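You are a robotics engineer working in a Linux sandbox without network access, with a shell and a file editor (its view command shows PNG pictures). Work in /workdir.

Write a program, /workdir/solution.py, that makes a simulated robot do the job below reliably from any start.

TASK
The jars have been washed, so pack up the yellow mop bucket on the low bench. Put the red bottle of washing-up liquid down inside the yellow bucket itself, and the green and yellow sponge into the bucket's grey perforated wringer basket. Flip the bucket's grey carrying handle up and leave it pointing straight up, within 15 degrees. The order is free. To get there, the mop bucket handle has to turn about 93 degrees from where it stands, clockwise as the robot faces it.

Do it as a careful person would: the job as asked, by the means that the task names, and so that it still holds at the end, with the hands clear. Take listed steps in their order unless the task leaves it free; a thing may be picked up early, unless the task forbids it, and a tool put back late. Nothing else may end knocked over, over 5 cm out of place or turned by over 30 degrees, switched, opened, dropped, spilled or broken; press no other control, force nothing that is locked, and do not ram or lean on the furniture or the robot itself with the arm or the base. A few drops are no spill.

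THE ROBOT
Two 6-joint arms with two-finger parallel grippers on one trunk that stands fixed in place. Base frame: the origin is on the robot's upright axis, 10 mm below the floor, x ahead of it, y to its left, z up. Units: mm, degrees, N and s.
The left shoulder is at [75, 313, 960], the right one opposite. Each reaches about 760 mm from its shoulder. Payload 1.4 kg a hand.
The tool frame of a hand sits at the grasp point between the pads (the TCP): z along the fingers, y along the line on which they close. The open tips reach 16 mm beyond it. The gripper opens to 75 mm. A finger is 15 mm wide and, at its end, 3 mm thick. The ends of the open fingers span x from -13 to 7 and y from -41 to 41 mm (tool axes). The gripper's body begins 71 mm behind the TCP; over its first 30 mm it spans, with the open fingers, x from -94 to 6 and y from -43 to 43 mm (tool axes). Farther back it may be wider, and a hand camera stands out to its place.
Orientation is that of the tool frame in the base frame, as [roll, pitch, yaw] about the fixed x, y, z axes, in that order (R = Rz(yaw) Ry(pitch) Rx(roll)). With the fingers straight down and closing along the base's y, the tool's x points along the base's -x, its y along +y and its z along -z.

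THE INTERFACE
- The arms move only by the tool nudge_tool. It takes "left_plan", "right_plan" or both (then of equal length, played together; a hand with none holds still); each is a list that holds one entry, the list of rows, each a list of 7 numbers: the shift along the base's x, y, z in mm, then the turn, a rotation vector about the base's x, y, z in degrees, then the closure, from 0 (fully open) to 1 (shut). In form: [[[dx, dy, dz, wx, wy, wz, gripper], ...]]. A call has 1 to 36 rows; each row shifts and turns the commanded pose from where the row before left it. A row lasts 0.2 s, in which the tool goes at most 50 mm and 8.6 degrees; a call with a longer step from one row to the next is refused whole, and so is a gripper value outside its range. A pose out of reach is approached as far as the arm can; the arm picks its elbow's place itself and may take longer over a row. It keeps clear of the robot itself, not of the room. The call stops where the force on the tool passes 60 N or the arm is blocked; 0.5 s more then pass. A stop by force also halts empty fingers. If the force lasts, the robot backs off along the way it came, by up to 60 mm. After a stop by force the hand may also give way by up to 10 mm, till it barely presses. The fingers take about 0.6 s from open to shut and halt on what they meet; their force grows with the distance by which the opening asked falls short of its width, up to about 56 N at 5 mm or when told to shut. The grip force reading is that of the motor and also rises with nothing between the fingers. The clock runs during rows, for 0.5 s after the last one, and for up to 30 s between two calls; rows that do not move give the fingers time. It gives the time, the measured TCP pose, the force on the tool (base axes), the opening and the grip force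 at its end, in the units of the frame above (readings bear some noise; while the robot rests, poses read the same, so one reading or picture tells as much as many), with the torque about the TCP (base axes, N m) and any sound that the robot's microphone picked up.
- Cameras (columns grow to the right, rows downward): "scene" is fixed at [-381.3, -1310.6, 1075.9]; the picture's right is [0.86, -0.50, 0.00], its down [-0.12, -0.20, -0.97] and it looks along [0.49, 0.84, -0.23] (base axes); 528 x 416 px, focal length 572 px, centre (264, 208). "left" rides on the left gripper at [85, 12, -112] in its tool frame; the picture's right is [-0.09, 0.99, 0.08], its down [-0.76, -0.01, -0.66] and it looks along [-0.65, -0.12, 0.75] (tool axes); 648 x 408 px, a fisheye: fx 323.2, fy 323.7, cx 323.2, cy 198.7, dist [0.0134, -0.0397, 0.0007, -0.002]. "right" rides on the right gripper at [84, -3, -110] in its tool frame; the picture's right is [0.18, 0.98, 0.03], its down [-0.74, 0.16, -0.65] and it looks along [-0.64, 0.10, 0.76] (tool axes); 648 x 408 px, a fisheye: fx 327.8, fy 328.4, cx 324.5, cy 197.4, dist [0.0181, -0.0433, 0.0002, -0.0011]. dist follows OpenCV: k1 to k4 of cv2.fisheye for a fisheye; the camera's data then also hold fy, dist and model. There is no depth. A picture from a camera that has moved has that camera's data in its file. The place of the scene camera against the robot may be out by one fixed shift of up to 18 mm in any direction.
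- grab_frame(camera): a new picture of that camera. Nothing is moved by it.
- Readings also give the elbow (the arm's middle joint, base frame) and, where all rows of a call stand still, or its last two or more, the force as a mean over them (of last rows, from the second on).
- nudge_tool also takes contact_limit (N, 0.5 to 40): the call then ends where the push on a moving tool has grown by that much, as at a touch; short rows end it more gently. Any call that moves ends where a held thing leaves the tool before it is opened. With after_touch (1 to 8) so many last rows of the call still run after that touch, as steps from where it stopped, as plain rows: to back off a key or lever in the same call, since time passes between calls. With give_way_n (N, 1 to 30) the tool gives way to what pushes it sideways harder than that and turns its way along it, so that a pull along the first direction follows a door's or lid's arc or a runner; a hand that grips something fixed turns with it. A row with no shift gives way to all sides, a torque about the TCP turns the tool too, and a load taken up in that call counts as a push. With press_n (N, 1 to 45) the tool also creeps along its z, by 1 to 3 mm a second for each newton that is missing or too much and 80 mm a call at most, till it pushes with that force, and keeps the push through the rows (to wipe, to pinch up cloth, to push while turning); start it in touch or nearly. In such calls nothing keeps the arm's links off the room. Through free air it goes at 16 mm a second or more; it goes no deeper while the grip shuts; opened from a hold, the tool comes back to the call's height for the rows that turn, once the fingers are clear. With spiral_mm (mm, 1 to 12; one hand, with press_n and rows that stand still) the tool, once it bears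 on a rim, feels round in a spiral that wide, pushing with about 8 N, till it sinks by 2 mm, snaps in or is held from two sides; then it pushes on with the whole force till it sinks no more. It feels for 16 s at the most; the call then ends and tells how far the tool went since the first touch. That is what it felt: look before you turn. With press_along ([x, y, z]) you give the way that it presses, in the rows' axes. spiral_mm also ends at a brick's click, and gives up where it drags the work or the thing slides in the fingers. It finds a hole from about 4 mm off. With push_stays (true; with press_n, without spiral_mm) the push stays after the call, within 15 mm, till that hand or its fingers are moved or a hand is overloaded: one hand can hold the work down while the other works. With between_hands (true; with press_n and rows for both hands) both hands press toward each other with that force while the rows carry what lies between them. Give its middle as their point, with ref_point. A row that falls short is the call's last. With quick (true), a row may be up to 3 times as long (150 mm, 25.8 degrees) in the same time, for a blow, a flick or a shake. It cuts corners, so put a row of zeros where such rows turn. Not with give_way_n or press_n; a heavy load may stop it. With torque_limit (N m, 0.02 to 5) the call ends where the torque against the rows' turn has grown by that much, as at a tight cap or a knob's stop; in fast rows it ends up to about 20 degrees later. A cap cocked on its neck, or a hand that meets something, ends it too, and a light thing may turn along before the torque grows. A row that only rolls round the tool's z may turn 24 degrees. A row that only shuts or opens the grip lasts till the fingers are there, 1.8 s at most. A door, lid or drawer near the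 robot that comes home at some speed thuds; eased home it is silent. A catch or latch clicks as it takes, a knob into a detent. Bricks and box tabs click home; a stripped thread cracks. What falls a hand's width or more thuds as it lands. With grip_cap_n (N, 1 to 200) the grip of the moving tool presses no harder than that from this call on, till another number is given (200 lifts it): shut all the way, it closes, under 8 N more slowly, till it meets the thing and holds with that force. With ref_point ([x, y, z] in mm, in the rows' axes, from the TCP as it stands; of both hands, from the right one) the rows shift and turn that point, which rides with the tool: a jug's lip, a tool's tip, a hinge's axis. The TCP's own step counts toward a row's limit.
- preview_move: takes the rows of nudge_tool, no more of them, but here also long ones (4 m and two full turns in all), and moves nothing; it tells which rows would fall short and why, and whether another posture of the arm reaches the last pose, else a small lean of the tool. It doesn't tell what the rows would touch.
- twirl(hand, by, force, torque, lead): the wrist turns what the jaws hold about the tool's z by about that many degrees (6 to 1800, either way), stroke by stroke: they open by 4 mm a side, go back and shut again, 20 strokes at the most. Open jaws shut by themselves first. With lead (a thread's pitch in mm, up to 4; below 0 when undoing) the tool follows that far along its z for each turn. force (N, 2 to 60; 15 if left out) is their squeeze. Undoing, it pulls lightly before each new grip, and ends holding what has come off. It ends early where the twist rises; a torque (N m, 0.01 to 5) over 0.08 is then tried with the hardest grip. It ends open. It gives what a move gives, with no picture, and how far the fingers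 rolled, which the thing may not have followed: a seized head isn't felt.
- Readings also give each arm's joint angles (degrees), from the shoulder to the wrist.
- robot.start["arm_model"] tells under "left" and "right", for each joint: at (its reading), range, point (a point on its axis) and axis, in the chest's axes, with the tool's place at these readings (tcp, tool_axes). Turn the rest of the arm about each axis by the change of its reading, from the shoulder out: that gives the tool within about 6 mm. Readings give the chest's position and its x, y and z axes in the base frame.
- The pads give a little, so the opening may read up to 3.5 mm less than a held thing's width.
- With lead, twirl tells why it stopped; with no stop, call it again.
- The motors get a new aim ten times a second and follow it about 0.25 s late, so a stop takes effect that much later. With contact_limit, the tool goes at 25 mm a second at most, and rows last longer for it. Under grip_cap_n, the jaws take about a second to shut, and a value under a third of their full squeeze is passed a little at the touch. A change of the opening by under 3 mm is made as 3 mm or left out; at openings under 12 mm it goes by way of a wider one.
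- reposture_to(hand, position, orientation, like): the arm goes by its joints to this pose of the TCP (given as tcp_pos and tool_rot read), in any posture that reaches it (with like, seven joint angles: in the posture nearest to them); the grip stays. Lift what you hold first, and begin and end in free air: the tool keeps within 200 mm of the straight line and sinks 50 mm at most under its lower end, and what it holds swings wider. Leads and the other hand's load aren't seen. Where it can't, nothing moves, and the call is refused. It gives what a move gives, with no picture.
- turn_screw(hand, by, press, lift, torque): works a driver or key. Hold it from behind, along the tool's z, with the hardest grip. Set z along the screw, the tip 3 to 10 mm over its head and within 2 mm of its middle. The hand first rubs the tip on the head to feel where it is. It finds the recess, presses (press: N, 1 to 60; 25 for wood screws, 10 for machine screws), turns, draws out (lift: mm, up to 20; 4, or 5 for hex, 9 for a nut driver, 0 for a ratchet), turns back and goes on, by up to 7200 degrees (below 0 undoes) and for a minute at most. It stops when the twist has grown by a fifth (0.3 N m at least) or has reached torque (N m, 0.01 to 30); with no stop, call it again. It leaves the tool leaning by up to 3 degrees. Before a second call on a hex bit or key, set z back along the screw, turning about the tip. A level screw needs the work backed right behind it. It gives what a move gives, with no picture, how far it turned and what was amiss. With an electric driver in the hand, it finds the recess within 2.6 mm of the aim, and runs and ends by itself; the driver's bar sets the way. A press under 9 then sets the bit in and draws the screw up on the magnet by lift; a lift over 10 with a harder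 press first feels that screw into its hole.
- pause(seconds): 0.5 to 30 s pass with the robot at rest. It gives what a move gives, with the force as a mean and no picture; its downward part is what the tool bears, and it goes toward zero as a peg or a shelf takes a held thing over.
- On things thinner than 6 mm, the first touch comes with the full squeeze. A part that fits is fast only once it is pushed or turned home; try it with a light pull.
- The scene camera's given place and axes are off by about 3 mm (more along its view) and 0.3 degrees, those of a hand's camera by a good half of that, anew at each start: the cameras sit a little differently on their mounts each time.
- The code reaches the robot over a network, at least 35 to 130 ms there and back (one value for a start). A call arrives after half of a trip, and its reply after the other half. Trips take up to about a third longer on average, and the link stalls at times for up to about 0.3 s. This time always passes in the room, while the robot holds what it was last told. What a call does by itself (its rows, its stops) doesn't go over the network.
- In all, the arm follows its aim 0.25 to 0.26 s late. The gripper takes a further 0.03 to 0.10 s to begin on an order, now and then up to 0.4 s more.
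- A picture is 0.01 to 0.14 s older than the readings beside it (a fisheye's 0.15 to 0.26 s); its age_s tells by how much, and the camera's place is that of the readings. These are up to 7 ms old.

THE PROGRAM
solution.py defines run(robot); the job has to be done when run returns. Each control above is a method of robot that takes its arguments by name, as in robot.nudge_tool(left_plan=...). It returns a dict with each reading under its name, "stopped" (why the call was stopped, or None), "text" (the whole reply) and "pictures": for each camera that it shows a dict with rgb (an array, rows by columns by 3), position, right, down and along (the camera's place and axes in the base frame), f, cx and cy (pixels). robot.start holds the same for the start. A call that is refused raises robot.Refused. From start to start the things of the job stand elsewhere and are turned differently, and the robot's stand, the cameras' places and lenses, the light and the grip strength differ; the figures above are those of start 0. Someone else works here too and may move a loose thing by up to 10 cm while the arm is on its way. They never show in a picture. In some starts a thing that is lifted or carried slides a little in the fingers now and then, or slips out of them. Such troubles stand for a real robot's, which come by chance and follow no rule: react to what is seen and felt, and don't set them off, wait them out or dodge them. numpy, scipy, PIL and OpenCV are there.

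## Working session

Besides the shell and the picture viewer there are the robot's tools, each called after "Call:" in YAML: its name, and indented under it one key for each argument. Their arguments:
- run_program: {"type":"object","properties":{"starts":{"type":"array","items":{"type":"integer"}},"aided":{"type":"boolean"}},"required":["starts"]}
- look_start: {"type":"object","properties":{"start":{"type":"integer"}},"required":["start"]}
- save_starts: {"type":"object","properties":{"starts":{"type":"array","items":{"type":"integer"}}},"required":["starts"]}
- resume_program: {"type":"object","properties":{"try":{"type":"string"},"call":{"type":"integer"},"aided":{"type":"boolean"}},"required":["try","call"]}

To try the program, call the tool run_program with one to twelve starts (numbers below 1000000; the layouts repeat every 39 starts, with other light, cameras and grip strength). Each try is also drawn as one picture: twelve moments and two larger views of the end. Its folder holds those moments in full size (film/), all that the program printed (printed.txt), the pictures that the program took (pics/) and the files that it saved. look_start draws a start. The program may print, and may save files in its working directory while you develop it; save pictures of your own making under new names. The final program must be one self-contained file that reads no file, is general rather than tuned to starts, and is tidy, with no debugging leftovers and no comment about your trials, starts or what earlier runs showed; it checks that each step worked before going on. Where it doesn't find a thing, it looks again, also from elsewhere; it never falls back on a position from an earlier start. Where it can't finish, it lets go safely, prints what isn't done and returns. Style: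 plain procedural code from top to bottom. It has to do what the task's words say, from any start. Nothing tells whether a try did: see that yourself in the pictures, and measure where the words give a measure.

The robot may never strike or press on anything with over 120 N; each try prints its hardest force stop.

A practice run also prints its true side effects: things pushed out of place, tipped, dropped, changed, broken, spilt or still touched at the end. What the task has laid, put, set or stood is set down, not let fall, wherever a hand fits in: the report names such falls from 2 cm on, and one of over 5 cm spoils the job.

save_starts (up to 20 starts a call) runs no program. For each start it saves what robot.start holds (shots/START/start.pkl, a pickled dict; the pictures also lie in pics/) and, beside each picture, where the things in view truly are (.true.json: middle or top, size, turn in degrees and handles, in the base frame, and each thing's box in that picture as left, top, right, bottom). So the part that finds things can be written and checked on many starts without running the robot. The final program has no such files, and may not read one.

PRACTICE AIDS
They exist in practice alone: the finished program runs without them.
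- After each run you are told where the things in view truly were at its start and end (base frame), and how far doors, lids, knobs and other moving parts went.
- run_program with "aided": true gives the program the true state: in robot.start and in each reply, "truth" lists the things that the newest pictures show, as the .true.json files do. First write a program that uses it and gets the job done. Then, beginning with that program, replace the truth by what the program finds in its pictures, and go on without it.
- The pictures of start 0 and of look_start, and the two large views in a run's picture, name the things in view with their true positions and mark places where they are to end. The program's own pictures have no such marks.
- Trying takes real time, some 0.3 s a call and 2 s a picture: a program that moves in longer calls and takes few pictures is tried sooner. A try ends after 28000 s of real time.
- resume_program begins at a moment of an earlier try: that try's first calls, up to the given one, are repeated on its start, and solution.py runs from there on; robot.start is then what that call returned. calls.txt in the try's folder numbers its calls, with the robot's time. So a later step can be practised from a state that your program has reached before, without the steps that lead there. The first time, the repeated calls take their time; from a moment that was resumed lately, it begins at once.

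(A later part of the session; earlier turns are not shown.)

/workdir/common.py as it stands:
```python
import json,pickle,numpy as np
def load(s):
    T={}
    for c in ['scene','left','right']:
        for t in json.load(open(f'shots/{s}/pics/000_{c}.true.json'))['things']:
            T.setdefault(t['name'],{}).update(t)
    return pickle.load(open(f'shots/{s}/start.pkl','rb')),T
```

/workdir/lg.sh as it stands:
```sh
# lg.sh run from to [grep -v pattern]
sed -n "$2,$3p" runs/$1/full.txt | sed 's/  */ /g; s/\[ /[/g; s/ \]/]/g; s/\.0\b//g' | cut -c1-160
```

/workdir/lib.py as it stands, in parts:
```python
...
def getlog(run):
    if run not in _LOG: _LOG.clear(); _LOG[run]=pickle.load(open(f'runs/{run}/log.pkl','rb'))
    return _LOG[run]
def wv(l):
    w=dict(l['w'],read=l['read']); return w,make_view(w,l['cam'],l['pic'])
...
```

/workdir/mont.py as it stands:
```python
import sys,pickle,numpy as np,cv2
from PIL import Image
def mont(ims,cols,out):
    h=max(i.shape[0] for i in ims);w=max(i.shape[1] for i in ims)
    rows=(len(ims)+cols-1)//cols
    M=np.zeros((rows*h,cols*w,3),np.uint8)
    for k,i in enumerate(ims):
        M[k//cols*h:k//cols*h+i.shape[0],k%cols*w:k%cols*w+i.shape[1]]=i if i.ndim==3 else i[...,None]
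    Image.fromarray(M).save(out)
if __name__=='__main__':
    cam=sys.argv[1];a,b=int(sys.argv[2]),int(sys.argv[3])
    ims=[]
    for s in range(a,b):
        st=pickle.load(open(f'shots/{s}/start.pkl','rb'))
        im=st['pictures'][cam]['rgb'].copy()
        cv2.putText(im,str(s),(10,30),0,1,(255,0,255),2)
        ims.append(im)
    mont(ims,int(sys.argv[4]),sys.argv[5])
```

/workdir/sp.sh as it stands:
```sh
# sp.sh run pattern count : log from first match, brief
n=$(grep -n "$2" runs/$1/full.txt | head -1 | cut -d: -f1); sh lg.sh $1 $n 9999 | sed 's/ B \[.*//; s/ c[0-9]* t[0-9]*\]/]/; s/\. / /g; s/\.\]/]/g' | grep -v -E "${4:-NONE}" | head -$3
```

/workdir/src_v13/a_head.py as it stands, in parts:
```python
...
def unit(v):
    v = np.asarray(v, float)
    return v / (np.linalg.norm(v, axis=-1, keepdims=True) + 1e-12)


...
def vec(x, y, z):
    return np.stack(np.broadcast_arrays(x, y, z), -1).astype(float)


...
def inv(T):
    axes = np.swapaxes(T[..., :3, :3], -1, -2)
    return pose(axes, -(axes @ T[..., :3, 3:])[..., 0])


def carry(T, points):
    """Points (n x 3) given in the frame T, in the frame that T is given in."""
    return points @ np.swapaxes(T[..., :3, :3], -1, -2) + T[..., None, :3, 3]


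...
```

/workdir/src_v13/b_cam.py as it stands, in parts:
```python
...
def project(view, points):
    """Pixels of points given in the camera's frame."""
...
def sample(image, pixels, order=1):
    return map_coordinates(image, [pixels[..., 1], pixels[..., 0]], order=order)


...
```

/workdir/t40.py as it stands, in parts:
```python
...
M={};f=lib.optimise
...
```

```bash
cd /workdir && sh sp.sh 075_start7903 "plan bottle" 30; python3 - <<'E'
import pickle,numpy as np
np.set_printoptions(precision=1,suppress=True,linewidth=200)
C=pickle.load(open('runs/075_start7903/calls.pkl','rb'))
for i in range(26,44):
    n,kw,r=C[i]
    t=[x for x in r.get('truth') or [] if x['name'].startswith('washing')]
    print(i,n,len(kw.get('left_plan',[[]])[0]),r.get('t'),r.get('left_tcp_pos'),r.get('left_tool_rot'),r.get('left_width'),r.get('left_grasp_force'),t and (t[0]['centre'],t[0]['tilt']))
E
```

```text
[11] plan bottle left [0 0] q [30 69 100 17 125 102] held [47 0 76]
[12] refit bottle [-1.6 3.5 2.3] 0.98 was [-3 5.6 0.5] dyaw -3 tilt 0/0
[12] mv pick_up l lag [-1 -1.4 -0.5] w 75 0
[13] refit bottle [-0.2 0.7 0.6] 0.98 was [-4.6 9.1 2.9] dyaw -3 tilt 0/0
[13] mv pick_up l lag [-2 -3.1 -0.7] w 75 0
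[13] mv take_hold l lag [-0.4 0 -1] w 75 0
[14] grip take_hold l lag [1.3 -0.1 -0.9] w 29.7 58.9
[14] mv pick_up l lag [5.7 -2.4 9] w 29.7 59 [-4.2 10.6 4.7] dyaw -3 tilt 2/1
[14] place 0 [-118.6 6.1 30.9 0 -0.1 -0.1] l lag [-1.1 -0.7 -0] w 29.7 58.9 W 4 [-4.6 11.6 4.5] dyaw -3 tilt 0/0
[16] mv put_in l lag [2.1 -2.1 4.4] w 29.7 58.4 [-1 0.7 6.6] dyaw -3 tilt 1/1
[18] mv put_in l lag [0.1 -1.4 1.2] w 29.7 58.8 [-0.8 0.2 6.4] dyaw -3 tilt 1/0
[20] mv put_in l lag [0.3 -1.1 1.3] w 29.7 58.7 [-1.7 3.9 5.2] dyaw -3 tilt 0/0
[22] mv set_down l lag [2.2 -2.3 6.1] w 29.7 58.8 [-0.4 3.5 5.1] dyaw -3 tilt 0/0
[22] fl relax l lag [-3.1 -2 0.3] w 29.7 58.8
[22] fl relax l lag [-4 -0.9 -0.1] w 29.7 58.8
[23] grip set_down l lag [-4.6 -0.2 -2.9] w 43.8 0.1
[23] fl relax l lag [-1.9 -0.5 -1.1] w 43.8 0.1
[23] mv leave_in l lag [-2.1 1.3 -2.3] w 43.8 0.1
[24] mv leave_in l lag [-2.7 0.5 -2.8] w 43.8 0.2
[25] fl leave_in l lag [-2.2 -0.2 -3.8] w 43.8 0
[26] packed bottle True [-111.3 8.5 116] 0
[29] spot sponge right [-0.8 3.1 3] dyaw -0 tilt 0/15 0.54
[29] plan sponge right [6.8 0.1] q [25 117 40 7 109 72] held [-24 -6 14]
[29] wipe right 0 [-5 19 21 0 -1] 475
[29] plan sponge right [0 0] q [30 114 47 16 122 84] held [-17 -2 17]
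[29] wipe right 0 [-5 19 21 0 -0] 475
[29] plan sponge right [0 3.9] q [26 116 38 23 107 80] held [-10 -1 8]
[29] wipe right 0 [5 19 -20 0 0] 475
[29] plan sponge right [0 0] q [27 116 44 16 124 82] held [-20 -1 20]
[29] mv draw_sponge_near r lag [-1.5 -0.7 -0.8] w 75 0
26 nudge_tool 2 83.5 [378.9, 453.0, 632.6] [179.7, 34.8, 109.3] 75.0 0.0 ([399.0, 415.0, 497.0], 0)
27 nudge_tool 2 84.5 [377.7, 454.9, 633.6] [180.0, 35.0, 109.6] 75.0 0.0 ([399.0, 415.0, 497.0], 0)
28 nudge_tool 2 85.5 [381.5, 457.6, 634.7] [179.2, 34.8, 109.2] 75.0 0.0 ([399.0, 415.0, 497.0], 0)
29 nudge_tool 10 88.1 [390.2, 428.6, 592.0] [179.0, 34.6, 109.0] 75.0 0.0 ([399.0, 415.0, 497.0], 0)
30 nudge_tool 1 89.2 [391.9, 428.5, 592.1] [178.9, 34.7, 109.0] 29.7 58.9 ([399.0, 415.0, 497.0], 0)
31 grab_frame 0 None None None None None ([399.0, 415.0, 497.0], 0)
32 nudge_tool 9 91.7 [396.2, 426.1, 641.8] [178.5, 36.2, 109.1] 29.7 59.0 ([404.0, 410.0, 546.0], 1)
33 nudge_tool 3 92.9 [392.6, 425.0, 639.8] [179.1, 35.9, 109.3] 29.7 59.0 ([400.0, 410.0, 545.0], 1)
34 nudge_tool 3 94.1 [392.8, 429.1, 636.5] [178.5, 34.9, 109.0] 29.7 58.7 ([400.0, 415.0, 542.0], 0)
35 nudge_tool 2 95.1 [389.4, 427.8, 632.8] [179.3, 35.0, 109.4] 29.7 58.9 ([396.0, 412.0, 537.0], 0)
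36 nudge_tool 36 109.5 [349.7, 295.8, 831.2] [-176.9, 34.7, 77.3] 29.7 58.4 ([344.0, 288.0, 736.0], 3)
37 nudge_tool 36 117.3 [371.1, 94.0, 956.3] [178.6, 36.2, 112.4] 29.7 59.2 ([376.0, 90.0, 857.0], 1)
38 nudge_tool 36 125.0 [593.9, 118.1, 903.5] [-178.2, 37.2, -166.8] 29.7 59.1 ([605.0, 121.0, 805.0], 1)
39 nudge_tool 15 128.6 [611.1, 127.8, 898.8] [-178.4, 37.1, -161.3] 29.7 59.1 ([621.0, 132.0, 799.0], 1)
40 grab_frame 0 None None None None None ([621.0, 132.0, 799.0], 1)
41 grab_frame 0 None None None None None ([621.0, 132.0, 799.0], 1)
42 nudge_tool 2 129.9 [609.5, 130.2, 894.3] [-179.0, 36.4, -161.4] 29.7 58.6 ([618.0, 135.0, 795.0], 1)
43 nudge_tool 2 130.9 [608.7, 130.2, 889.5] [-179.2, 36.3, -161.5] 29.7 59.2 ([617.0, 136.0, 790.0], 1)
```

```bash
cd /workdir && cat > probe.py <<'E'
def run(robot):
    s = robot.start
    print({k: s.get(k) for k in ('t', 'left_tcp_pos', 'left_tool_rot', 'left_width', 'left_grasp_force', 'left_joint angles', 'stopped')})
    for c in ('scene', 'left'):
        r = robot.grab_frame(camera=c)
        print(c, [(t['name'], t.get('centre'), t.get('tilt')) for t in r.get('truth') or [] if t['name'].startswith('washing')])
E
cp probe.py solution.py
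```

```text
(no output)
```

Call:
resume_program:
  try: "074_start7903"
  call: 33
  aided: true

```text
start 7903: the program ran to its end; ended at 96 s after 2 calls; force stops 0; side effects: washing up liquid is still touched; picture: runs/076_start7903/film.png
truly, at the start (base frame, mm): washing-up liquid middle [399.0, 415.0, 497.0], turned 13.0 degrees; mop bucket top [622.0, 156.0, 388.0], turned -165.0 degrees; sponge middle [508.0, -142.0, 401.0]; mop bucket top [472.0, 115.0, 541.0], turned -165.0 degrees; mop bucket handle middle [510.0, 222.0, 626.0], turned to 93.0 degrees (shut 93.0, open -93.0)
truly, at the end (base frame, mm): washing-up liquid middle [397.0, 413.0, 537.0], turned 13.0 degrees; sponge middle [508.0, -142.0, 401.0]; mop bucket handle middle [510.0, 222.0, 626.0], turned to 93.0 degrees (shut 93.0, open -93.0); mop bucket middle [535.0, 133.0, 529.0], turned -165.0 degrees; jar lid middle [616.0, -448.0, 801.0], turned -89.0 degrees
truly, parts that move: mop bucket handle turns from 93 (shut) to -93 (open) degrees: 93 at the start, 93 to 93 on the way, 93 at the end
{'t': 95.8, 'left_tcp_pos': [390.8, 426.1, 632.4], 'left_tool_rot': [179.3, 34.3, 111.4], 'left_width': 29.7, 'left_grasp_force': 59.0, 'left_joint angles': [-30.2, 59.8, 0.0, 106.9, 18.4, 56.0, -100.1], 'stopped': None}
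scene [('washing-up liquid', [397.0, 413.0, 537.0], 0)]
left [('washing-up liquid', [397.0, 413.0, 537.0], 0)]
```

Call:
resume_program:
  try: "074_start7903"
  call: 35
  aided: true

```text
start 7903: the program ran to its end; ended at 118 s after 2 calls; force stops 0; side effects: washing up liquid is still touched; picture: runs/077_start7903/film.png
truly, at the start (base frame, mm): washing-up liquid middle [399.0, 415.0, 497.0], turned 13.0 degrees; mop bucket top [622.0, 156.0, 388.0], turned -165.0 degrees; sponge middle [508.0, -142.0, 401.0]; mop bucket top [472.0, 115.0, 541.0], turned -165.0 degrees; mop bucket handle middle [510.0, 222.0, 626.0], turned to 93.0 degrees (shut 93.0, open -93.0)
truly, at the end (base frame, mm): washing-up liquid middle [330.0, 128.0, 881.0], turned -6.0 degrees; sponge middle [508.0, -142.0, 401.0]; mop bucket top [472.0, 115.0, 541.0], turned -165.0 degrees; mop bucket handle middle [510.0, 222.0, 626.0], turned to 93.0 degrees (shut 93.0, open -93.0); jar lid middle [616.0, -448.0, 801.0], turned -89.0 degrees
truly, parts that move: mop bucket handle turns from 93 (shut) to -93 (open) degrees: 93 at the start, 93 to 93 on the way, 93 at the end
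{'t': 118.2, 'left_tcp_pos': [328.6, 132.4, 985.0], 'left_tool_rot': [178.4, 34.8, 92.7], 'left_width': 29.4, 'left_grasp_force': 59.0, 'left_joint angles': [22.7, -2.7, 0.0, 108.0, 56.5, 59.8, -59.2], 'stopped': None}
scene [('washing-up liquid', [330.0, 128.0, 881.0], 1)]
left [('washing-up liquid', [330.0, 128.0, 881.0], 1)]
```

Call:
resume_program:
  try: "074_start7903"
  call: 36
  aided: true

```text
start 7903: the program ran to its end; ended at 127 s after 2 calls; force stops 0; side effects: washing up liquid on the floor; picture: runs/078_start7903/film.png
truly, at the start (base frame, mm): washing-up liquid middle [399.0, 415.0, 497.0], turned 13.0 degrees; mop bucket top [622.0, 156.0, 388.0], turned -165.0 degrees; sponge middle [508.0, -142.0, 401.0]; mop bucket top [472.0, 115.0, 541.0], turned -165.0 degrees; mop bucket handle middle [510.0, 222.0, 626.0], turned to 93.0 degrees (shut 93.0, open -93.0)
truly, at the end (base frame, mm): washing-up liquid middle [121.0, 468.0, 26.0], turned -109.0 degrees; sponge middle [508.0, -142.0, 401.0]; mop bucket handle middle [515.0, 222.0, 626.0], turned to 93.0 degrees (shut 93.0, open -93.0); mop bucket middle [540.0, 133.0, 529.0], turned -164.0 degrees; jar lid middle [616.0, -448.0, 801.0], turned -89.0 degrees
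truly, parts that move: mop bucket handle turns from 93 (shut) to -93 (open) degrees: 93 at the start, 93 to 93 on the way, 93 at the end
{'t': 126.4, 'left_tcp_pos': [570.8, 89.7, 923.0], 'left_tool_rot': [-177.5, 38.7, -173.8], 'left_width': 0.0, 'left_grasp_force': 43.2, 'left_joint angles': [25.5, 41.2, 0.0, 66.7, 36.7, 107.0, 25.4], 'stopped': None}
scene [('washing-up liquid', [121.0, 468.0, 26.0], 90)]
left [('washing-up liquid', [121.0, 468.0, 26.0], 90)]
```

```bash
cd /workdir && ls runs/076_start7903/pics runs/077_start7903/pics | tail -30 | tr '\n' ' '; python3 - <<'E'
import glob,cv2,numpy as np
ims=[]
for r in ('076','077'):
    f=sorted(glob.glob(f'runs/{r}_start7903/pics/*_left.png'))[-1]
    im=cv2.imread(f)[100:330,200:450]
    im=(255*(im/255.)**0.6).astype(np.uint8)
    ims.append(cv2.resize(im,None,fx=2.6,fy=2.6,interpolation=cv2.INTER_CUBIC))
cv2.imwrite('v_cmp.png',np.hstack(ims))
E
```

```text
runs/076_start7903/pics: 047_scene.json 047_scene.png 048_left.json 048_left.png  runs/077_start7903/pics: 052_scene.json 052_scene.png 053_left.json 053_left.png 
```

View /workdir/v_cmp.png

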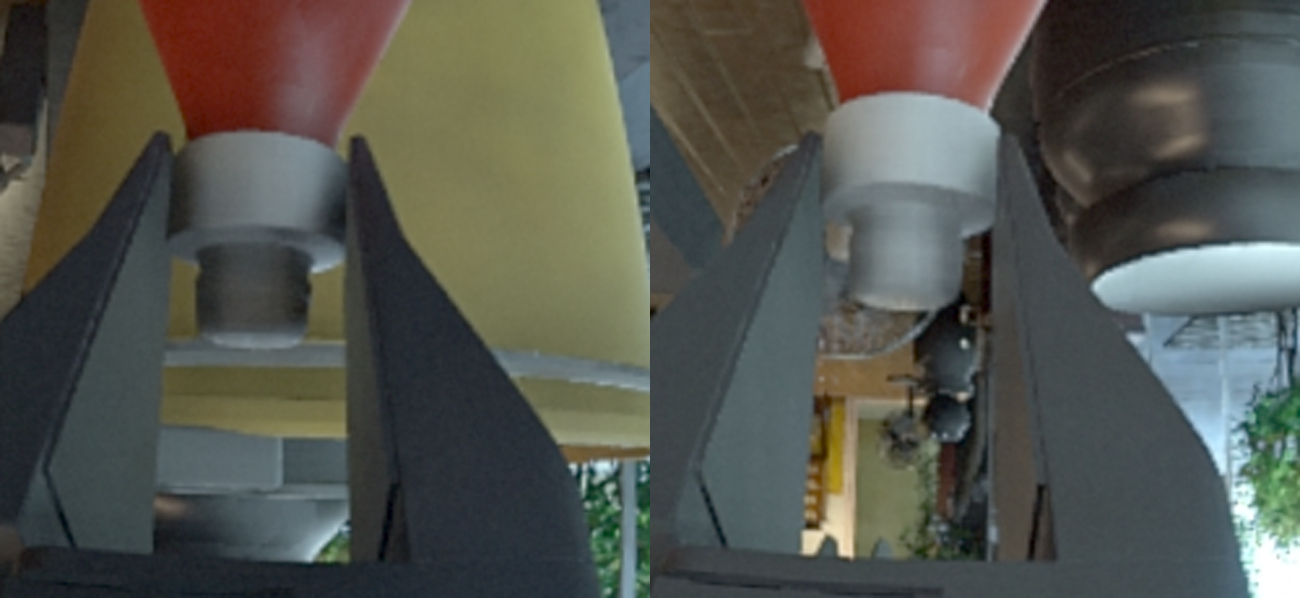

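```bash
cd /workdir && cat > probe2.py <<'E'

def run(robot):
    np.set_printoptions(precision=1, suppress=True)
    last = dict(robot.start)
    def show(tag):
        r = robot.grab_frame(camera='left')
        t = [t for t in r['truth'] if t['name'].startswith('washing')][0]
        R = Rotation.from_euler('xyz', last['left_tool_rot'], degrees=True).as_matrix()
        print(tag, last['t'], (np.array(t['centre']) - last['left_tcp_pos']) @ R, t['tilt'], last['left_width'])
    show('start')
    for i in range(3):
        last.update(robot.pause(seconds=10)); show('rest')
    for i in range(3):
        rows = [[0, 0, 3, 0, 0, 0, 1]] * 30
        last.update(robot.nudge_tool(left_plan=[rows])); show('up')
    for i in range(4):
        rows = [[0, 0, 0, 0, 0, -1.5 * (-1) ** i, 1]] * 30
        last.update(robot.nudge_tool(left_plan=[rows])); show('turn')
E
cat src/a_head.py probe2.py > solution.py
```

```text
(no output)
```

Call:
resume_program:
  try: "074_start7903"
  call: 33
  aided: true

```text
start 7903: the program ran to its end; ended at 174 s after 21 calls; force stops 0; side effects: washing up liquid is still touched; picture: runs/079_start7903/film.png
truly, at the start (base frame, mm): washing-up liquid middle [399.0, 415.0, 497.0], turned 13.0 degrees; mop bucket top [622.0, 156.0, 388.0], turned -165.0 degrees; sponge middle [508.0, -142.0, 401.0]; mop bucket top [472.0, 115.0, 541.0], turned -165.0 degrees; mop bucket handle middle [510.0, 222.0, 626.0], turned to 93.0 degrees (shut 93.0, open -93.0)
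truly, at the end (base frame, mm): washing-up liquid middle [401.0, 395.0, 793.0], turned 34.0 degrees; sponge middle [508.0, -142.0, 401.0]; mop bucket handle middle [510.0, 222.0, 626.0], turned to 93.0 degrees (shut 93.0, open -93.0); jar lid middle [616.0, -448.0, 801.0], turned -89.0 degrees
truly, parts that move: mop bucket handle turns from 93 (shut) to -93 (open) degrees: 93 at the start, 93 to 93 on the way, 93 at the end
start 95.8 [41.8 -0.1 87. ] 0 29.7
rest 106.5 [41.9 -0.  86.9] 0 29.7
rest 117.1 [41.8 -0.1 87. ] 0 29.7
rest 127.8 [41.8 -0.1 87. ] 0 29.7
up 134.4 [43.2 -0.5 86.9] 0 29.7
up 141.1 [42.9  0.  86.1] 1 29.7
up 147.8 [43.6 -0.6 85.9] 1 29.7
turn 154.4 [47.4  0.1 87.5] 4 29.7
turn 161.1 [48.6 -3.6 88.5] 6 29.7
turn 167.7 [47.5  0.1 86.8] 4 29.7
turn 174.4 [49.1 -2.5 88.8] 6 29.7
```

```bash
cd /workdir && python3 - <<'E'
import pickle,numpy as np
C=pickle.load(open('runs/075_start7903/calls.pkl','rb'))
rows=[np.round(C[i][1]['left_plan'][0],3).tolist() for i in (36,37,38,39)]
open('probe3.py','w').write('''
ROWS=%r
def run(robot):
    np.set_printoptions(precision=1, suppress=True)
    last = dict(robot.start)
    def show(tag):
        r = robot.grab_frame(camera='left')
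        t = [t for t in r['truth'] if t['name'].startswith('washing')][0]
        R = Rotation.from_euler('xyz', last['left_tool_rot'], degrees=True).as_matrix()
        print(tag, last['t'], last['left_tcp_pos'], (np.array(t['centre']) - last['left_tcp_pos']) @ R, t['tilt'], last['left_width'])
    show('start')
    for rows in ROWS:
        last.update(robot.nudge_tool(left_plan=[rows])); show('go')
'''%rows)
E
cat src/a_head.py probe3.py > solution.py
```

```text
(no output)
```

Call:
resume_program:
  try: "074_start7903"
  call: 33
  aided: true

```text
start 7903: the program ran to its end; ended at 121 s after 9 calls; force stops 0; side effects: washing up liquid was dropped, not set down; washing-up liquid was let fall 17 cm into its place; picture: runs/080_start7903/film.png
truly, at the start (base frame, mm): washing-up liquid middle [399.0, 415.0, 497.0], turned 13.0 degrees; mop bucket top [622.0, 156.0, 388.0], turned -165.0 degrees; sponge middle [508.0, -142.0, 401.0]; mop bucket top [472.0, 115.0, 541.0], turned -165.0 degrees; mop bucket handle middle [510.0, 222.0, 626.0], turned to 93.0 degrees (shut 93.0, open -93.0)
truly, at the end (base frame, mm): washing-up liquid middle [489.0, 144.0, 632.0], turned -29.0 degrees; mop bucket top [623.0, 156.0, 388.0], turned -164.0 degrees; sponge middle [508.0, -142.0, 401.0]; mop bucket handle middle [510.0, 221.0, 626.0], turned to 93.0 degrees (shut 93.0, open -93.0); mop bucket middle [536.0, 132.0, 529.0], turned -164.0 degrees; jar lid middle [616.0, -448.0, 801.0], turned -89.0 degrees
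truly, parts that move: mop bucket handle turns from 93 (shut) to -93 (open) degrees: 93 at the start, 93 to 93 on the way, 93 at the end
start 95.8 [390.8, 426.1, 632.4] [41.8 -0.1 87. ] 0 29.7
go 103.7 [347.7, 294.3, 828.7] [46.6  1.2 83. ] 3 29.7
go 111.6 [371.9, 93.7, 953.5] [54.4  2.2 82.3] 1 29.7
go 117.7 [562.2, 99.1, 928.0] [244.6  56.8 178.6] 48 0.0
go 121.4 [577.8, 108.1, 925.5] [252.9  57.5 167.4] 48 0.0
```

```bash
cd /workdir && cp probe.py solution.py
```

```text
(no output)
```

Call:
resume_program:
  try: "074_start7903"
  call: 34
  aided: true

```text
start 7903: the program ran to its end; ended at 111 s after 2 calls; force stops 0; side effects: washing up liquid is still touched; picture: runs/081_start7903/film.png
truly, at the start (base frame, mm): washing-up liquid middle [399.0, 415.0, 497.0], turned 13.0 degrees; mop bucket top [622.0, 156.0, 388.0], turned -165.0 degrees; sponge middle [508.0, -142.0, 401.0]; mop bucket top [472.0, 115.0, 541.0], turned -165.0 degrees; mop bucket handle middle [510.0, 222.0, 626.0], turned to 93.0 degrees (shut 93.0, open -93.0)
truly, at the end (base frame, mm): washing-up liquid middle [360.0, 298.0, 721.0], turned -23.0 degrees; sponge middle [508.0, -142.0, 401.0]; mop bucket handle middle [510.0, 222.0, 626.0], turned to 93.0 degrees (shut 93.0, open -93.0); mop bucket middle [535.0, 133.0, 529.0], turned -165.0 degrees; jar lid middle [616.0, -448.0, 801.0], turned -89.0 degrees
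truly, parts that move: mop bucket handle turns from 93 (shut) to -93 (open) degrees: 93 at the start, 93 to 93 on the way, 93 at the end
{'t': 110.5, 'left_tcp_pos': [365.2, 304.4, 815.4], 'left_tool_rot': [-177.0, 33.5, 77.6], 'left_width': 29.7, 'left_grasp_force': 59.0, 'left_joint angles': [-9.8, 28.2, 0.0, 110.3, 58.6, 60.6, -117.7], 'stopped': None}
scene [('washing-up liquid', [360.0, 298.0, 721.0], 3)]
left [('washing-up liquid', [360.0, 298.0, 721.0], 3)]
```

```bash
cd /workdir && sed -i "s/^    for rows in ROWS:/    ALL = sum(ROWS, [])\n    for rows in [ALL[:36]] + [ALL[i:i + 6] for i in range(36, len(ALL), 6)]:/" probe3.py && cat src/a_head.py probe3.py > solution.py
```

```text
(no output)
```

Call:
resume_program:
  try: "074_start7903"
  call: 33
  aided: true

```text
start 7903: the program ran to its end; ended at 131 s after 33 calls; force stops 0; side effects: washing up liquid is still touched; picture: runs/082_start7903/film.png
truly, at the start (base frame, mm): washing-up liquid middle [399.0, 415.0, 497.0], turned 13.0 degrees; mop bucket top [622.0, 156.0, 388.0], turned -165.0 degrees; sponge middle [508.0, -142.0, 401.0]; mop bucket top [472.0, 115.0, 541.0], turned -165.0 degrees; mop bucket handle middle [510.0, 222.0, 626.0], turned to 93.0 degrees (shut 93.0, open -93.0)
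truly, at the end (base frame, mm): washing-up liquid middle [622.0, 132.0, 797.0], turned 100.0 degrees; sponge middle [508.0, -142.0, 401.0]; mop bucket handle middle [510.0, 222.0, 626.0], turned to 93.0 degrees (shut 93.0, open -93.0); mop bucket middle [535.0, 133.0, 529.0], turned -165.0 degrees; jar lid middle [616.0, -448.0, 801.0], turned -89.0 degrees
truly, parts that move: mop bucket handle turns from 93 (shut) to -93 (open) degrees: 93 at the start, 93 to 93 on the way, 93 at the end
start 95.8 [390.8, 426.1, 632.4] [41.8 -0.1 87. ] 0 29.7
go 103.7 [347.7, 294.3, 828.7] [46.6  1.2 83. ] 3 29.7
go 105.6 [332.2, 242.5, 881.4] [49.1 -0.4 84.5] 3 29.7
go 107.4 [310.5, 173.7, 934.7] [51.7 -1.4 84.2] 1 29.7
go 109.3 [281.1, 124.3, 978.7] [53.5 -3.7 84.1] 2 29.7
go 111.2 [305.4, 112.2, 975.1] [53.8 -1.6 84.6] 2 29.7
go 113.0 [335.5, 102.5, 964.9] [55.7 -0.5 85.4] 1 29.7
go 114.9 [372.0, 93.4, 954.8] [55.5  2.4 85.6] 1 29.7
go 116.8 [414.7, 87.4, 945.9] [55.4  3.6 85.9] 1 29.7
go 118.7 [458.8, 85.8, 934.0] [53.6  2.9 87.3] 1 29.7
go 120.6 [503.6, 91.2, 922.0] [54.2  3.5 86.8] 1 29.7
go 122.4 [547.1, 100.5, 912.8] [53.7  3.9 87. ] 1 29.7
go 124.3 [577.7, 109.1, 906.4] [53.3  4.5 87.9] 1 29.7
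go 126.2 [595.6, 117.5, 903.2] [53.   4.2 87.9] 1 29.7
go 128.0 [607.8, 123.6, 899.8] [52.8  4.4 87.6] 1 29.7
go 129.9 [612.8, 127.1, 898.8] [53.   3.8 87.5] 2 29.7
go 131.1 [612.8, 127.0, 898.9] [53.   3.9 87.6] 2 29.7
```

```bash
cd /workdir && cat src/*.py > solution.py && cat > t_cap.py <<'E'
import glob,cv2,numpy as np,sys
def edge(im):
    im=im.astype(float)+8
    red=(im[...,0]-np.maximum(im[...,1],im[...,2]))/im[...,0]
    col=red[90:260,294:306].mean(1)
    if col[:8].mean()<.3: return None
    return 90+int(np.argmax(col<.5*col[:8].mean()))
if __name__=='__main__':
  for r in sys.argv[1:]:
    print(r,[edge(cv2.imread(f)[...,::-1]) for f in sorted(glob.glob(f'runs/{r}/pics/*_left.png'))])
E
python3 t_cap.py 076_start7903 081_start7903 077_start7903 079_start7903 080_start7903 082_start7903 075_start7903
```

```text
076_start7903 [150]
081_start7903 [150]
077_start7903 [135]
079_start7903 [150, 150, 150, 150, 150, 150, 150, 141, 141, 141, 141]
080_start7903 [150, 150, 150, None, None]
082_start7903 [150, 150, 143, 143, 143, 143, 143, 143, 143, 143, 143, 143, 143, 143, 143, 143, 143]
075_start7903 [None, None, None, None, None, 102, 102, 151, 151, 151, None, None, None, None, None, None, None, None, None, None]
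```

```bash
cd /workdir && cat lib.py | head -40; cat src/b_cam.py; ls runs/*/log.pkl | wc -l
```

```text
import pickle,glob,sys,time,os
from common import *
from mont import mont
SRC=''.join(open(f).read() for f in sorted(glob.glob('src/*.py')))
exec(SRC)
from vis0 import truepose
np.set_printoptions(precision=2,suppress=True,linewidth=220)
def replay(run,upto=99):
    L=pickle.load(open(run+'/log.pkl','rb'))[:upto]
    w=dict(read=L[0]['read'],mount={},state=np.r_[500,0,385,np.zeros(25)],cov=first_covariance(),handle=93.)
    V=[make_view(w,l['cam'],l['pic']) for l in L[:3]];search_bucket(w,V)
    for l in L[3:]:
        w['read']=l['read'];V.append(make_view(w,l['cam'],l['pic']));track_bucket(w,V[-1])
    return w,V,L
def gam(im):return (255*(im/255.)**0.7).astype(np.uint8)
_LOG={}
def getlog(run):
    if run not in _LOG: _LOG.clear(); _LOG[run]=pickle.load(open(f'runs/{run}/log.pkl','rb'))
    return _LOG[run]
def wv(l):
    w=dict(l['w'],read=l['read']); return w,make_view(w,l['cam'],l['pic'])
def tpose(l,n):
    t=l['truth'][{'bottle':'washing-up liquid'}.get(n,n)]
    if n=='bottle': return shift(t['centre'])@turn(t['yaw']*UP),t['tilt']
    c=np.array(t['corners'])[:,:2];d=max([c[1]-c[0],c[2]-c[1]],key=np.linalg.norm)
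    return shift(t['centre'])@turn(atan2(d[1],d[0])*UP),t['top_z']-t['centre'][2]
def crop(w,v,n,T,size=320,text='',img=None):
    C=inv(camera_pose(w['state'],v))@T
    P=[project(v,carry(C,p)) for _,p in thing_solids(n)]
    A=np.vstack(P);s=size*.7/np.ptp(A,axis=0).max();o=size/2-s*(A.max(0)+A.min(0))/2
    im=cv2.warpAffine(gam(v['rgb']) if img is None else img,np.c_[s*np.eye(2),o],(size,size))
    for p in P: cv2.polylines(im,[cv2.convexHull(np.round(16*(s*p+o)).astype(np.int32))],True,(0,255,255),1,16,4)
    cv2.putText(im,text,(4,size-6),0,.45,(255,0,255),1);return im


# ---------------------------------------------------------------- what is truly where
# One Kalman filter holds the bucket's place and turn, the scene camera's error, and for each arm the errors of
# its six joint readings and a shift. Every picture of the bucket improves all of them.

SLOT = {'bucket': np.arange(0, 4), 'scene': np.arange(4, 10), 'left': np.arange(10, 19), 'right': np.arange(19, 28)}
DRIFT = {'scene': np.zeros(6), 'left': np.r_[[0.12] * 3, [0.3] * 3, [0.7] * 3]}
DRIFT['right'] = DRIFT['left']


def first_covariance():
    """Joint errors turn a hand by degrees, yet they largely cancel in the place of its fingertips."""
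    cov = np.diag(np.r_[100, 100, 30, 30, [0.3] * 3, [8] * 3, ([2.5] * 6 + [3] * 3) * 2] ** 2.0)
    q = np.array([0.0, 45, 90, 35, 90, 0])
    lever = (arm_shape('left', q + np.eye(6))[0] - arm_shape('left', q)[0])[:, :3, 3] / [4, 7, 4]
    for hand in SIDE:
        joints = np.ix_(SLOT[hand][:6], SLOT[hand][:6])
        cov[joints] = np.linalg.inv(np.linalg.inv(cov[joints]) + lever @ lever.T)
    return cov


def bucket_pose(state):
    return shift(state[..., :3]) @ turn(vec(0, 0, state[..., 3]))


def read_pose(w, hand):
    axes = Rotation.from_euler('xyz', w['read'][hand + '_tool_rot'], degrees=True).as_matrix()
    return pose(axes, w['read'][hand + '_tcp_pos'])


def true_pose(state, hand, q):
    """Where the tool truly is when its joints read q."""
    error = state[..., SLOT[hand]]
    return shift(error[..., 6:]) @ arm_shape(hand, q + error[..., :6])[0]


def joints_for(w, hand, T):
    """What the joints have to read for the tool to be truly at T, and the degrees they then have to spare."""
    error = w['state'][SLOT[hand]]
    true = arm_joints(hand, shift(-error[6:]) @ T)
    q = true - error[:6]
    return q, np.minimum(np.minimum(q - JOINT_MIN, JOINT_MAX - q).min(-1), true[..., 2] - JOINT_MIN[2])


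def joints_now(w, hand):
    return arm_joints(hand, read_pose(w, hand))


def tool_pose(w, hand):
    return true_pose(w['state'], hand, joints_now(w, hand))


# ---------------------------------------------------------------- pictures

def project(view, points):
    """Pixels of points given in the camera's frame."""
    r = np.hypot(points[..., 0], points[..., 1]) + 1e-9
    if view.get('model') == 'fisheye':
        t = np.minimum(np.arctan2(r, points[..., 2]), 1.45)
        scale = t * np.polyval([*view['dist'][::-1], 1], t * t) / r
    else:
        scale = 1 / np.maximum(points[..., 2], 1)
    return points[..., :2] * scale[..., None] * [view['f'], view.get('fy', view['f'])] + [view['cx'], view['cy']]


def sight(view, pixels):
    """Directions, in the camera's frame, in which pixels look."""
    xy = (np.asarray(pixels, float) - [view['cx'], view['cy']]) / [view['f'], view.get('fy', view['f'])]
    d = np.linalg.norm(xy, axis=-1) + 1e-9
    if view.get('model') == 'fisheye':
        t = np.linspace(0, 1.45, 400)
        off_axis = np.interp(d, t * np.polyval([*view['dist'][::-1], 1], t * t), t)
        return unit(vec(xy[..., 0], xy[..., 1], d / np.tan(off_axis)))
    return unit(vec(xy[..., 0], xy[..., 1], 1))


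def sample(image, pixels, order=1):
    return map_coordinates(image, [pixels[..., 1], pixels[..., 0]], order=order)


def outline(view, solids):
    """The pixels covered by convex solids, each given by points in the camera's frame."""
    mask = np.zeros(view['rgb'].shape[:2], np.uint8)
    for points in solids:
        cv2.fillConvexPoly(mask, cv2.convexHull(np.round(project(view, points) * 16).astype(np.int32)), 1, 8, 4)
    return mask


def make_view(w, camera, picture):
    """A picture with its camera's data, its colour maps and the part of it that the gripper leaves free."""
    view = dict(picture, camera=camera)
    u, _, v = np.linalg.svd(np.column_stack([picture['right'], picture['down'], picture['along']]))
    view['given'] = pose(u @ v, picture['position'])
    free = np.ones(view['rgb'].shape[:2], np.uint8)
    if camera in SIDE:
        view['joints'] = joints_now(w, camera)
        view['mount'] = w['mount'][camera] = inv(read_pose(w, camera)) @ view['given']
        finger = np.array([[-9, -1, 17], [8, -1, 15], [8, 3, 15], [9, -1, -68], [9, 25, -68], [9, 24, -52],
                           [-96, -1, -68], [-96, -1, -55]]) + [0, w['read'][camera + '_width'] / 2, 0]
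        body = vec(*np.meshgrid([-60, 9], np.linspace(-62, 62, 7), [-63, -120])).reshape(-1, 3)
        free -= outline(view, [carry(inv(view['mount']), part) for part in (finger, finger * [1, -1, 1], body)])
        rows, columns = np.indices(free.shape)
        free[np.hypot(columns - view['cx'], rows - view['cy']) > 1.02 * view['f']] = 0
    view['free'] = cv2.erode(free, np.ones((7, 7), np.uint8), borderValue=0).astype(np.float32)
    r, g, b = cv2.split(cv2.GaussianBlur(view['rgb'].astype(np.float32), (0, 0), 0.6))
    yellow = np.minimum(r, 1.3 * g) - b - 2 * np.maximum(0, g - 1.15 * r) - np.maximum(0, r - 1.5 * g)
    view['yellow'] = np.clip(yellow / (np.maximum(r, g) + 12) / 0.6, 0, 1)
    view['chroma'] = (r ** 1.5 + g ** 1.5) / 2 - b ** 1.5
    r, g, b = cv2.split(cv2.GaussianBlur(view['rgb'].astype(np.float32), (0, 0), 1.0))
    view['bottle'] = (r - np.maximum(g, b)) / (r + 30)
    view['sponge'] = (g - np.maximum(r, 0.35 * r + 0.65 * b)) / (g + 20)
    view['light'] = np.log(r + g + b + 20)
    return view


def camera_pose(state, view):
    if view['camera'] in SIDE:
        return true_pose(state, view['camera'], view['joints']) @ view['mount']
    error = state[..., SLOT['scene']]
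    return shift(error[..., 3:]) @ view['given'] @ turn(error[..., :3])
87
```

```bash
cd /workdir && export OMP_NUM_THREADS=1 OPENBLAS_NUM_THREADS=1 && cat > t_cap2.py <<'E'
from lib import *
def depth(w,v):
    # position of the red/white boundary along the bottle's axis, near side of the cap
    H=w['held'];M=v['mount'];eye=carry(inv(H),M[None,:3,3])[0];d=unit(eye*[1,1,0])
    z=np.arange(40,110,.5);P=carry(inv(M)@H,vec(15.4*d[0],15.4*d[1],z))
    red=sample(v['bottle'],project(v,P))
    if red[:10].mean()<.2: return None
    return z[np.argmax(red<.5*red[:10].mean())]-81
for f in sorted(glob.glob('runs/*/log.pkl')):
    run=f.split('/')[1]
    try: L=getlog(run)
    except Exception: continue
    out=[]
    for i,l in enumerate(L):
        w=l['w']
        if not w or l['cam']=='scene': continue
        wd=l['read'][l['cam']+'_width']
        if 'take_hold' in l['tag'] and 27<wd<33 and l['read'][l['cam']+'_grasp_force']>25:
            nxt=[m for m in L[i+1:i+3] if m['w'].get('holding') and m['w']['holding'][1]=='bottle']
            if not nxt: out.append('X');continue
            w,v=wv(l);w['held']=nxt[0]['w']['held'];out.append(f"[{depth(w,v)}]")
        elif w.get('holding')==(l['cam'],'bottle') and wd<35:
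            w,v=wv(l);out.append(str(depth(w,v)))
    if out: print(run[:3],run[9:],' '.join(out).replace('.0',''))
E
python3 t_cap2.py 2>&1 | tail -90
```

```text
Traceback (most recent call last):
  File "/workdir/t_cap2.py", line 15, in <module>
    w=l['w']
      ~^^^^^
KeyError: 'w'
```

```bash
cd /workdir && export OMP_NUM_THREADS=1 OPENBLAS_NUM_THREADS=1 && sed -i "s/w=l\['w'\]/w=l.get('w')/" t_cap2.py && python3 t_cap2.py 2>&1 | tail -90
```

```text
018 10 -4.5 -4.5 None
018 18 -8.5 -9 -9.5
021 7 1.5 1.5 1.5 None
022 16 -0.5 -0.5 None None
022 18 -6.5 -6.5 None None
023 32 -1.5 -4.5 -4 28.5
023 35 1.5 1.5 1.5 None
023 37 -0.5 0 -0.5 None
025 24 X -5 -4 -5 -5
026 19 1 1 1 -36
026 32 X
026 35 X
026 6 X X X
027 32 X
027 35 X
030 35 X [0.5] 1 1 1 None
034 32 X [1] 0.5 0.5 1 1
035 35 [None] 23 [-0.5] -1.5 -1.5 -1 None
036 81 [1.5] -3 -2.5 None None
039 50 [1] 1.5 1.5 None None
048 2052 [-4] -10 -10 -14 None
048 2060 [1] 1 0.5 1 None
050 3908 [-1] -3.5 -3 -4 -4
056 2049 X X [-41] [-2] -2.5 -3.5 -3 -3.5
057 2049 X
058 7813 X [1.5] -8 -10.5 -10.5 None
060 7836 [0] -0.5 -0.5 0 -0.5 None None
060 7839 [3.5] -3
061 7836 X X X X X X X X X X X X X X X X X X X X X X X X X X X X X X X X X X X X X X X X X X X X X X X X
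061 7842 X X X X X X X X X X X X X X X X X X X X X X X X X X X X X X X X X X X X X X X X X X X X X X
062 117 [3] 3 2.5 None None
062 156 [4] 4 4.5 None None
062 7826 X [-2] -3.5 -3.5 -5.5 -7
062 7833 X [0.5] 0 0 0.5 None
062 7838 [1] -3 -3 -7.5 None
062 7839 X X [3] 1.5 1 None None
062 7840 [-1] -2 -2 None None
062 7841 X X [2] 2 2 2 1
062 7844 [2.5] -6.5 -6 None None
062 7845 [0.5] 1 1 1 None
069 7860 [-1] -0.5 -1 -1 None
069 7865 [-3.5] -4.5 -4 -4 -4.5
069 7871 [2] 2.5 2 2.5 None
069 7872 [-1] -4 -4 -4 None
070 7821 [-1.5] -2.5 -3 -3 None
070 7844 X X
070 7845 [0.5] 1 1 0.5 None
070 7860 [0.5] 0 0 0 None
070 7865 [-2] -14.5 -14 -13.5 -13.5
070 7868 [0.5] -0.5 0 0 None
070 7869 [-0.5] -1 -0.5 -1 None
070 7872 [-0.5] -7 -7 -7 None
070 7874 [0.5] -13 -13 -13 17
070 7876 [1.5] 1 1 1.5 None
075 7903 [-0.5] -0.5 0 None None
```

```bash
cd /workdir && cat > probe4.py <<'E'

def run(robot):
    np.set_printoptions(precision=1, suppress=True)
    last = dict(robot.start)
    def go(rows): last.update(robot.nudge_tool(left_plan=[rows]))
    def show(tag):
        r = robot.grab_frame(camera='left')
        t = [t for t in r['truth'] if t['name'].startswith('washing')][0]
        print(tag, last['left_tcp_pos'], t['centre'], t['yaw'], t['tilt'], last['left_width'], last['left_grasp_force'])
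    for i in range(9):
        go([[0] * 6 + [1]]); show(5 * i)
        go([[0] * 6 + [0]])
        go([[0, 0, -2.5, 0, 0, 0, 0]] * 2)
E
cat src/a_head.py probe4.py > solution.py
```

```text
(no output)
```

Call:
resume_program:
  try: "074_start7903"
  call: 28
  aided: true

```text
start 7903: the program ran to its end; ended at 120 s after 36 calls; force stops 0; side effects: none; picture: runs/083_start7903/film.png
truly, at the start (base frame, mm): washing-up liquid middle [399.0, 415.0, 497.0], turned 13.0 degrees; mop bucket top [622.0, 156.0, 388.0], turned -165.0 degrees; sponge middle [508.0, -142.0, 401.0]; mop bucket top [472.0, 115.0, 541.0], turned -165.0 degrees; mop bucket handle middle [510.0, 222.0, 626.0], turned to 93.0 degrees (shut 93.0, open -93.0)
truly, at the end (base frame, mm): washing-up liquid middle [400.0, 416.0, 497.0], turned 14.0 degrees; sponge middle [508.0, -142.0, 401.0]; mop bucket handle middle [510.0, 222.0, 626.0], turned to 93.0 degrees (shut 93.0, open -93.0); mop bucket middle [535.0, 133.0, 529.0], turned -165.0 degrees; jar lid middle [616.0, -448.0, 801.0], turned -89.0 degrees
truly, parts that move: mop bucket handle turns from 93 (shut) to -93 (open) degrees: 93 at the start, 93 to 93 on the way, 93 at the end
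0 [392.0, 426.6, 591.7] [398.0, 415.0, 497.0] 13.0 0 29.7 59.3
5 [392.2, 426.2, 586.1] [399.0, 415.0, 497.0] 13.0 0 30.0 59.0
10 [392.1, 425.9, 580.8] [398.0, 415.0, 497.0] 13.0 0 32.4 58.9
15 [392.6, 426.0, 576.6] [399.0, 415.0, 497.0] 14.0 0 35.7 59.1
20 [392.8, 426.1, 571.2] [399.0, 416.0, 497.0] 14.0 0 40.8 59.3
25 [393.2, 426.0, 566.1] [399.0, 416.0, 497.0] 14.0 0 45.0 58.3
30 [392.8, 426.4, 561.6] [399.0, 416.0, 497.0] 14.0 0 48.9 58.8
35 [393.1, 425.3, 556.6] [399.0, 415.0, 497.0] 14.0 0 53.1 58.9
40 [393.6, 425.5, 551.8] [399.0, 416.0, 497.0] 14.0 0 57.0 59.1
```

```bash
cd /workdir && python3 - <<'E'
import pickle,numpy as np
C=pickle.load(open('runs/075_start7903/calls.pkl','rb'))
rows=[np.round(C[i][1]['left_plan'][0],3).tolist() for i in (32,33,34,35,36,37)]
open('probe5.py','w').write('''
ROWS=%r
DEPTH=0
def edge(im):
    im=im.astype(float)+8
    red=(im[...,0]-np.maximum(im[...,1],im[...,2]))/im[...,0]
    col=red[70:300,294:306].mean(1)
    if col[:8].mean()<.25: return None
    return 70+int(np.argmax(col<.5*col[:8].mean()))
def run(robot):
    last = dict(robot.start)
    def go(rows): last.update(robot.nudge_tool(left_plan=[rows]))
    def show():
        print(f"{edge(robot.grab_frame(camera='left')['pictures']['left']['rgb'])}/{last['left_width']}", end=' ')
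    def back(rows): return [[-x for x in r[:6]] + [1] for r in rows[::-1]]
    go([[0, 0, -DEPTH / 4, 0, 0, 0, 0]] * 4)
    go([[0] * 6 + [1]]); show()
    for rows in ROWS[:4]: go(rows)
    show()
    for i in range(6):
        for rows in (ROWS[4], ROWS[5], back(ROWS[5]), back(ROWS[4])):
            go(rows); show()
            if last['left_width'] < 5: return
'''%rows)
E
cat src/a_head.py probe5.py > solution.py
```

```text
(no output)
```

Call:
resume_program:
  try: "074_start7903"
  call: 28

```text
start 7903: the program ran to its end; ended at 139 s after 20 calls; force stops 0; side effects: washing up liquid on the floor; picture: runs/084_start7903/film.png
truly, at the start (base frame, mm): washing-up liquid middle [399.0, 415.0, 497.0], turned 13.0 degrees; mop bucket top [622.0, 156.0, 388.0], turned -165.0 degrees; sponge middle [508.0, -142.0, 401.0]; mop bucket top [472.0, 115.0, 541.0], turned -165.0 degrees; mop bucket handle middle [510.0, 222.0, 626.0], turned to 93.0 degrees (shut 93.0, open -93.0)
truly, at the end (base frame, mm): washing-up liquid middle [375.0, -96.0, 26.0], turned 168.0 degrees; mop bucket top [622.0, 156.0, 388.0], turned -165.0 degrees; sponge middle [508.0, -142.0, 401.0]; mop bucket top [472.0, 115.0, 541.0], turned -165.0 degrees; mop bucket handle middle [510.0, 222.0, 626.0], turned to 93.0 degrees (shut 93.0, open -93.0); jar lid middle [616.0, -448.0, 801.0], turned -89.0 degrees; mop bucket middle [535.0, 133.0, 529.0], turned -165.0 degrees
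truly, parts that move: mop bucket handle turns from 93 (shut) to -93 (open) degrees: 93 at the start, 93 to 93 on the way, 93 at the end
150/29.7 150/29.7 149/29.7 128/29.1 128/29.1 128/29.1 128/29.1 151/0.0
```

```bash
cd /workdir && sed -i 's/^DEPTH=0/DEPTH=25/' solution.py
```

```text
(no output)
```

Call:
resume_program:
  try: "074_start7903"
  call: 28

```text
start 7903: the program ran to its end; ended at 173 s after 28 calls; force stops 0; side effects: washing up liquid is still touched; washing up liquid was dropped, not set down; washing-up liquid was let fall 75 cm into its place; picture: runs/085_start7903/film.png
truly, at the start (base frame, mm): washing-up liquid middle [399.0, 415.0, 497.0], turned 13.0 degrees; mop bucket top [622.0, 156.0, 388.0], turned -165.0 degrees; sponge middle [508.0, -142.0, 401.0]; mop bucket top [472.0, 115.0, 541.0], turned -165.0 degrees; mop bucket handle middle [510.0, 222.0, 626.0], turned to 93.0 degrees (shut 93.0, open -93.0)
truly, at the end (base frame, mm): washing-up liquid middle [156.0, 103.0, 83.0], turned 50.0 degrees; sponge middle [508.0, -142.0, 401.0]; mop bucket handle middle [513.0, 221.0, 626.0], turned to 93.0 degrees (shut 93.0, open -93.0); jar lid middle [616.0, -448.0, 801.0], turned -89.0 degrees
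truly, parts that move: mop bucket handle turns from 93 (shut) to -93 (open) degrees: 93 at the start, 93 to 93 on the way, 93 at the end
211/43.8 211/43.8 188/43.5 212/43.5 186/43.5 211/43.5 176/31.5 196/31.5 175/31.5 196/31.5 178/27.0 131/0.0
```

```bash
cd /workdir && cat src/*.py > solution.py; python3 - <<'E'
import glob,cv2,numpy as np
ims=[]
F=sorted(glob.glob('runs/085_start7903/pics/*_left.png'));G=sorted(glob.glob('runs/084_start7903/pics/*_left.png'))
for f in [F[i] for i in (1,2,3,6,7,10)]+[G[2],G[3]]:
    im=cv2.imread(f)[100:330,200:430]
    im=(255*(im/255.)**0.6).astype(np.uint8)
    ims.append(cv2.resize(im,None,fx=1.4,fy=1.4,interpolation=cv2.INTER_CUBIC))
cv2.imwrite('v_cmp.png',np.vstack([np.hstack(ims[:4]),np.hstack(ims[4:])]))
E
```

```text
(no output)
```

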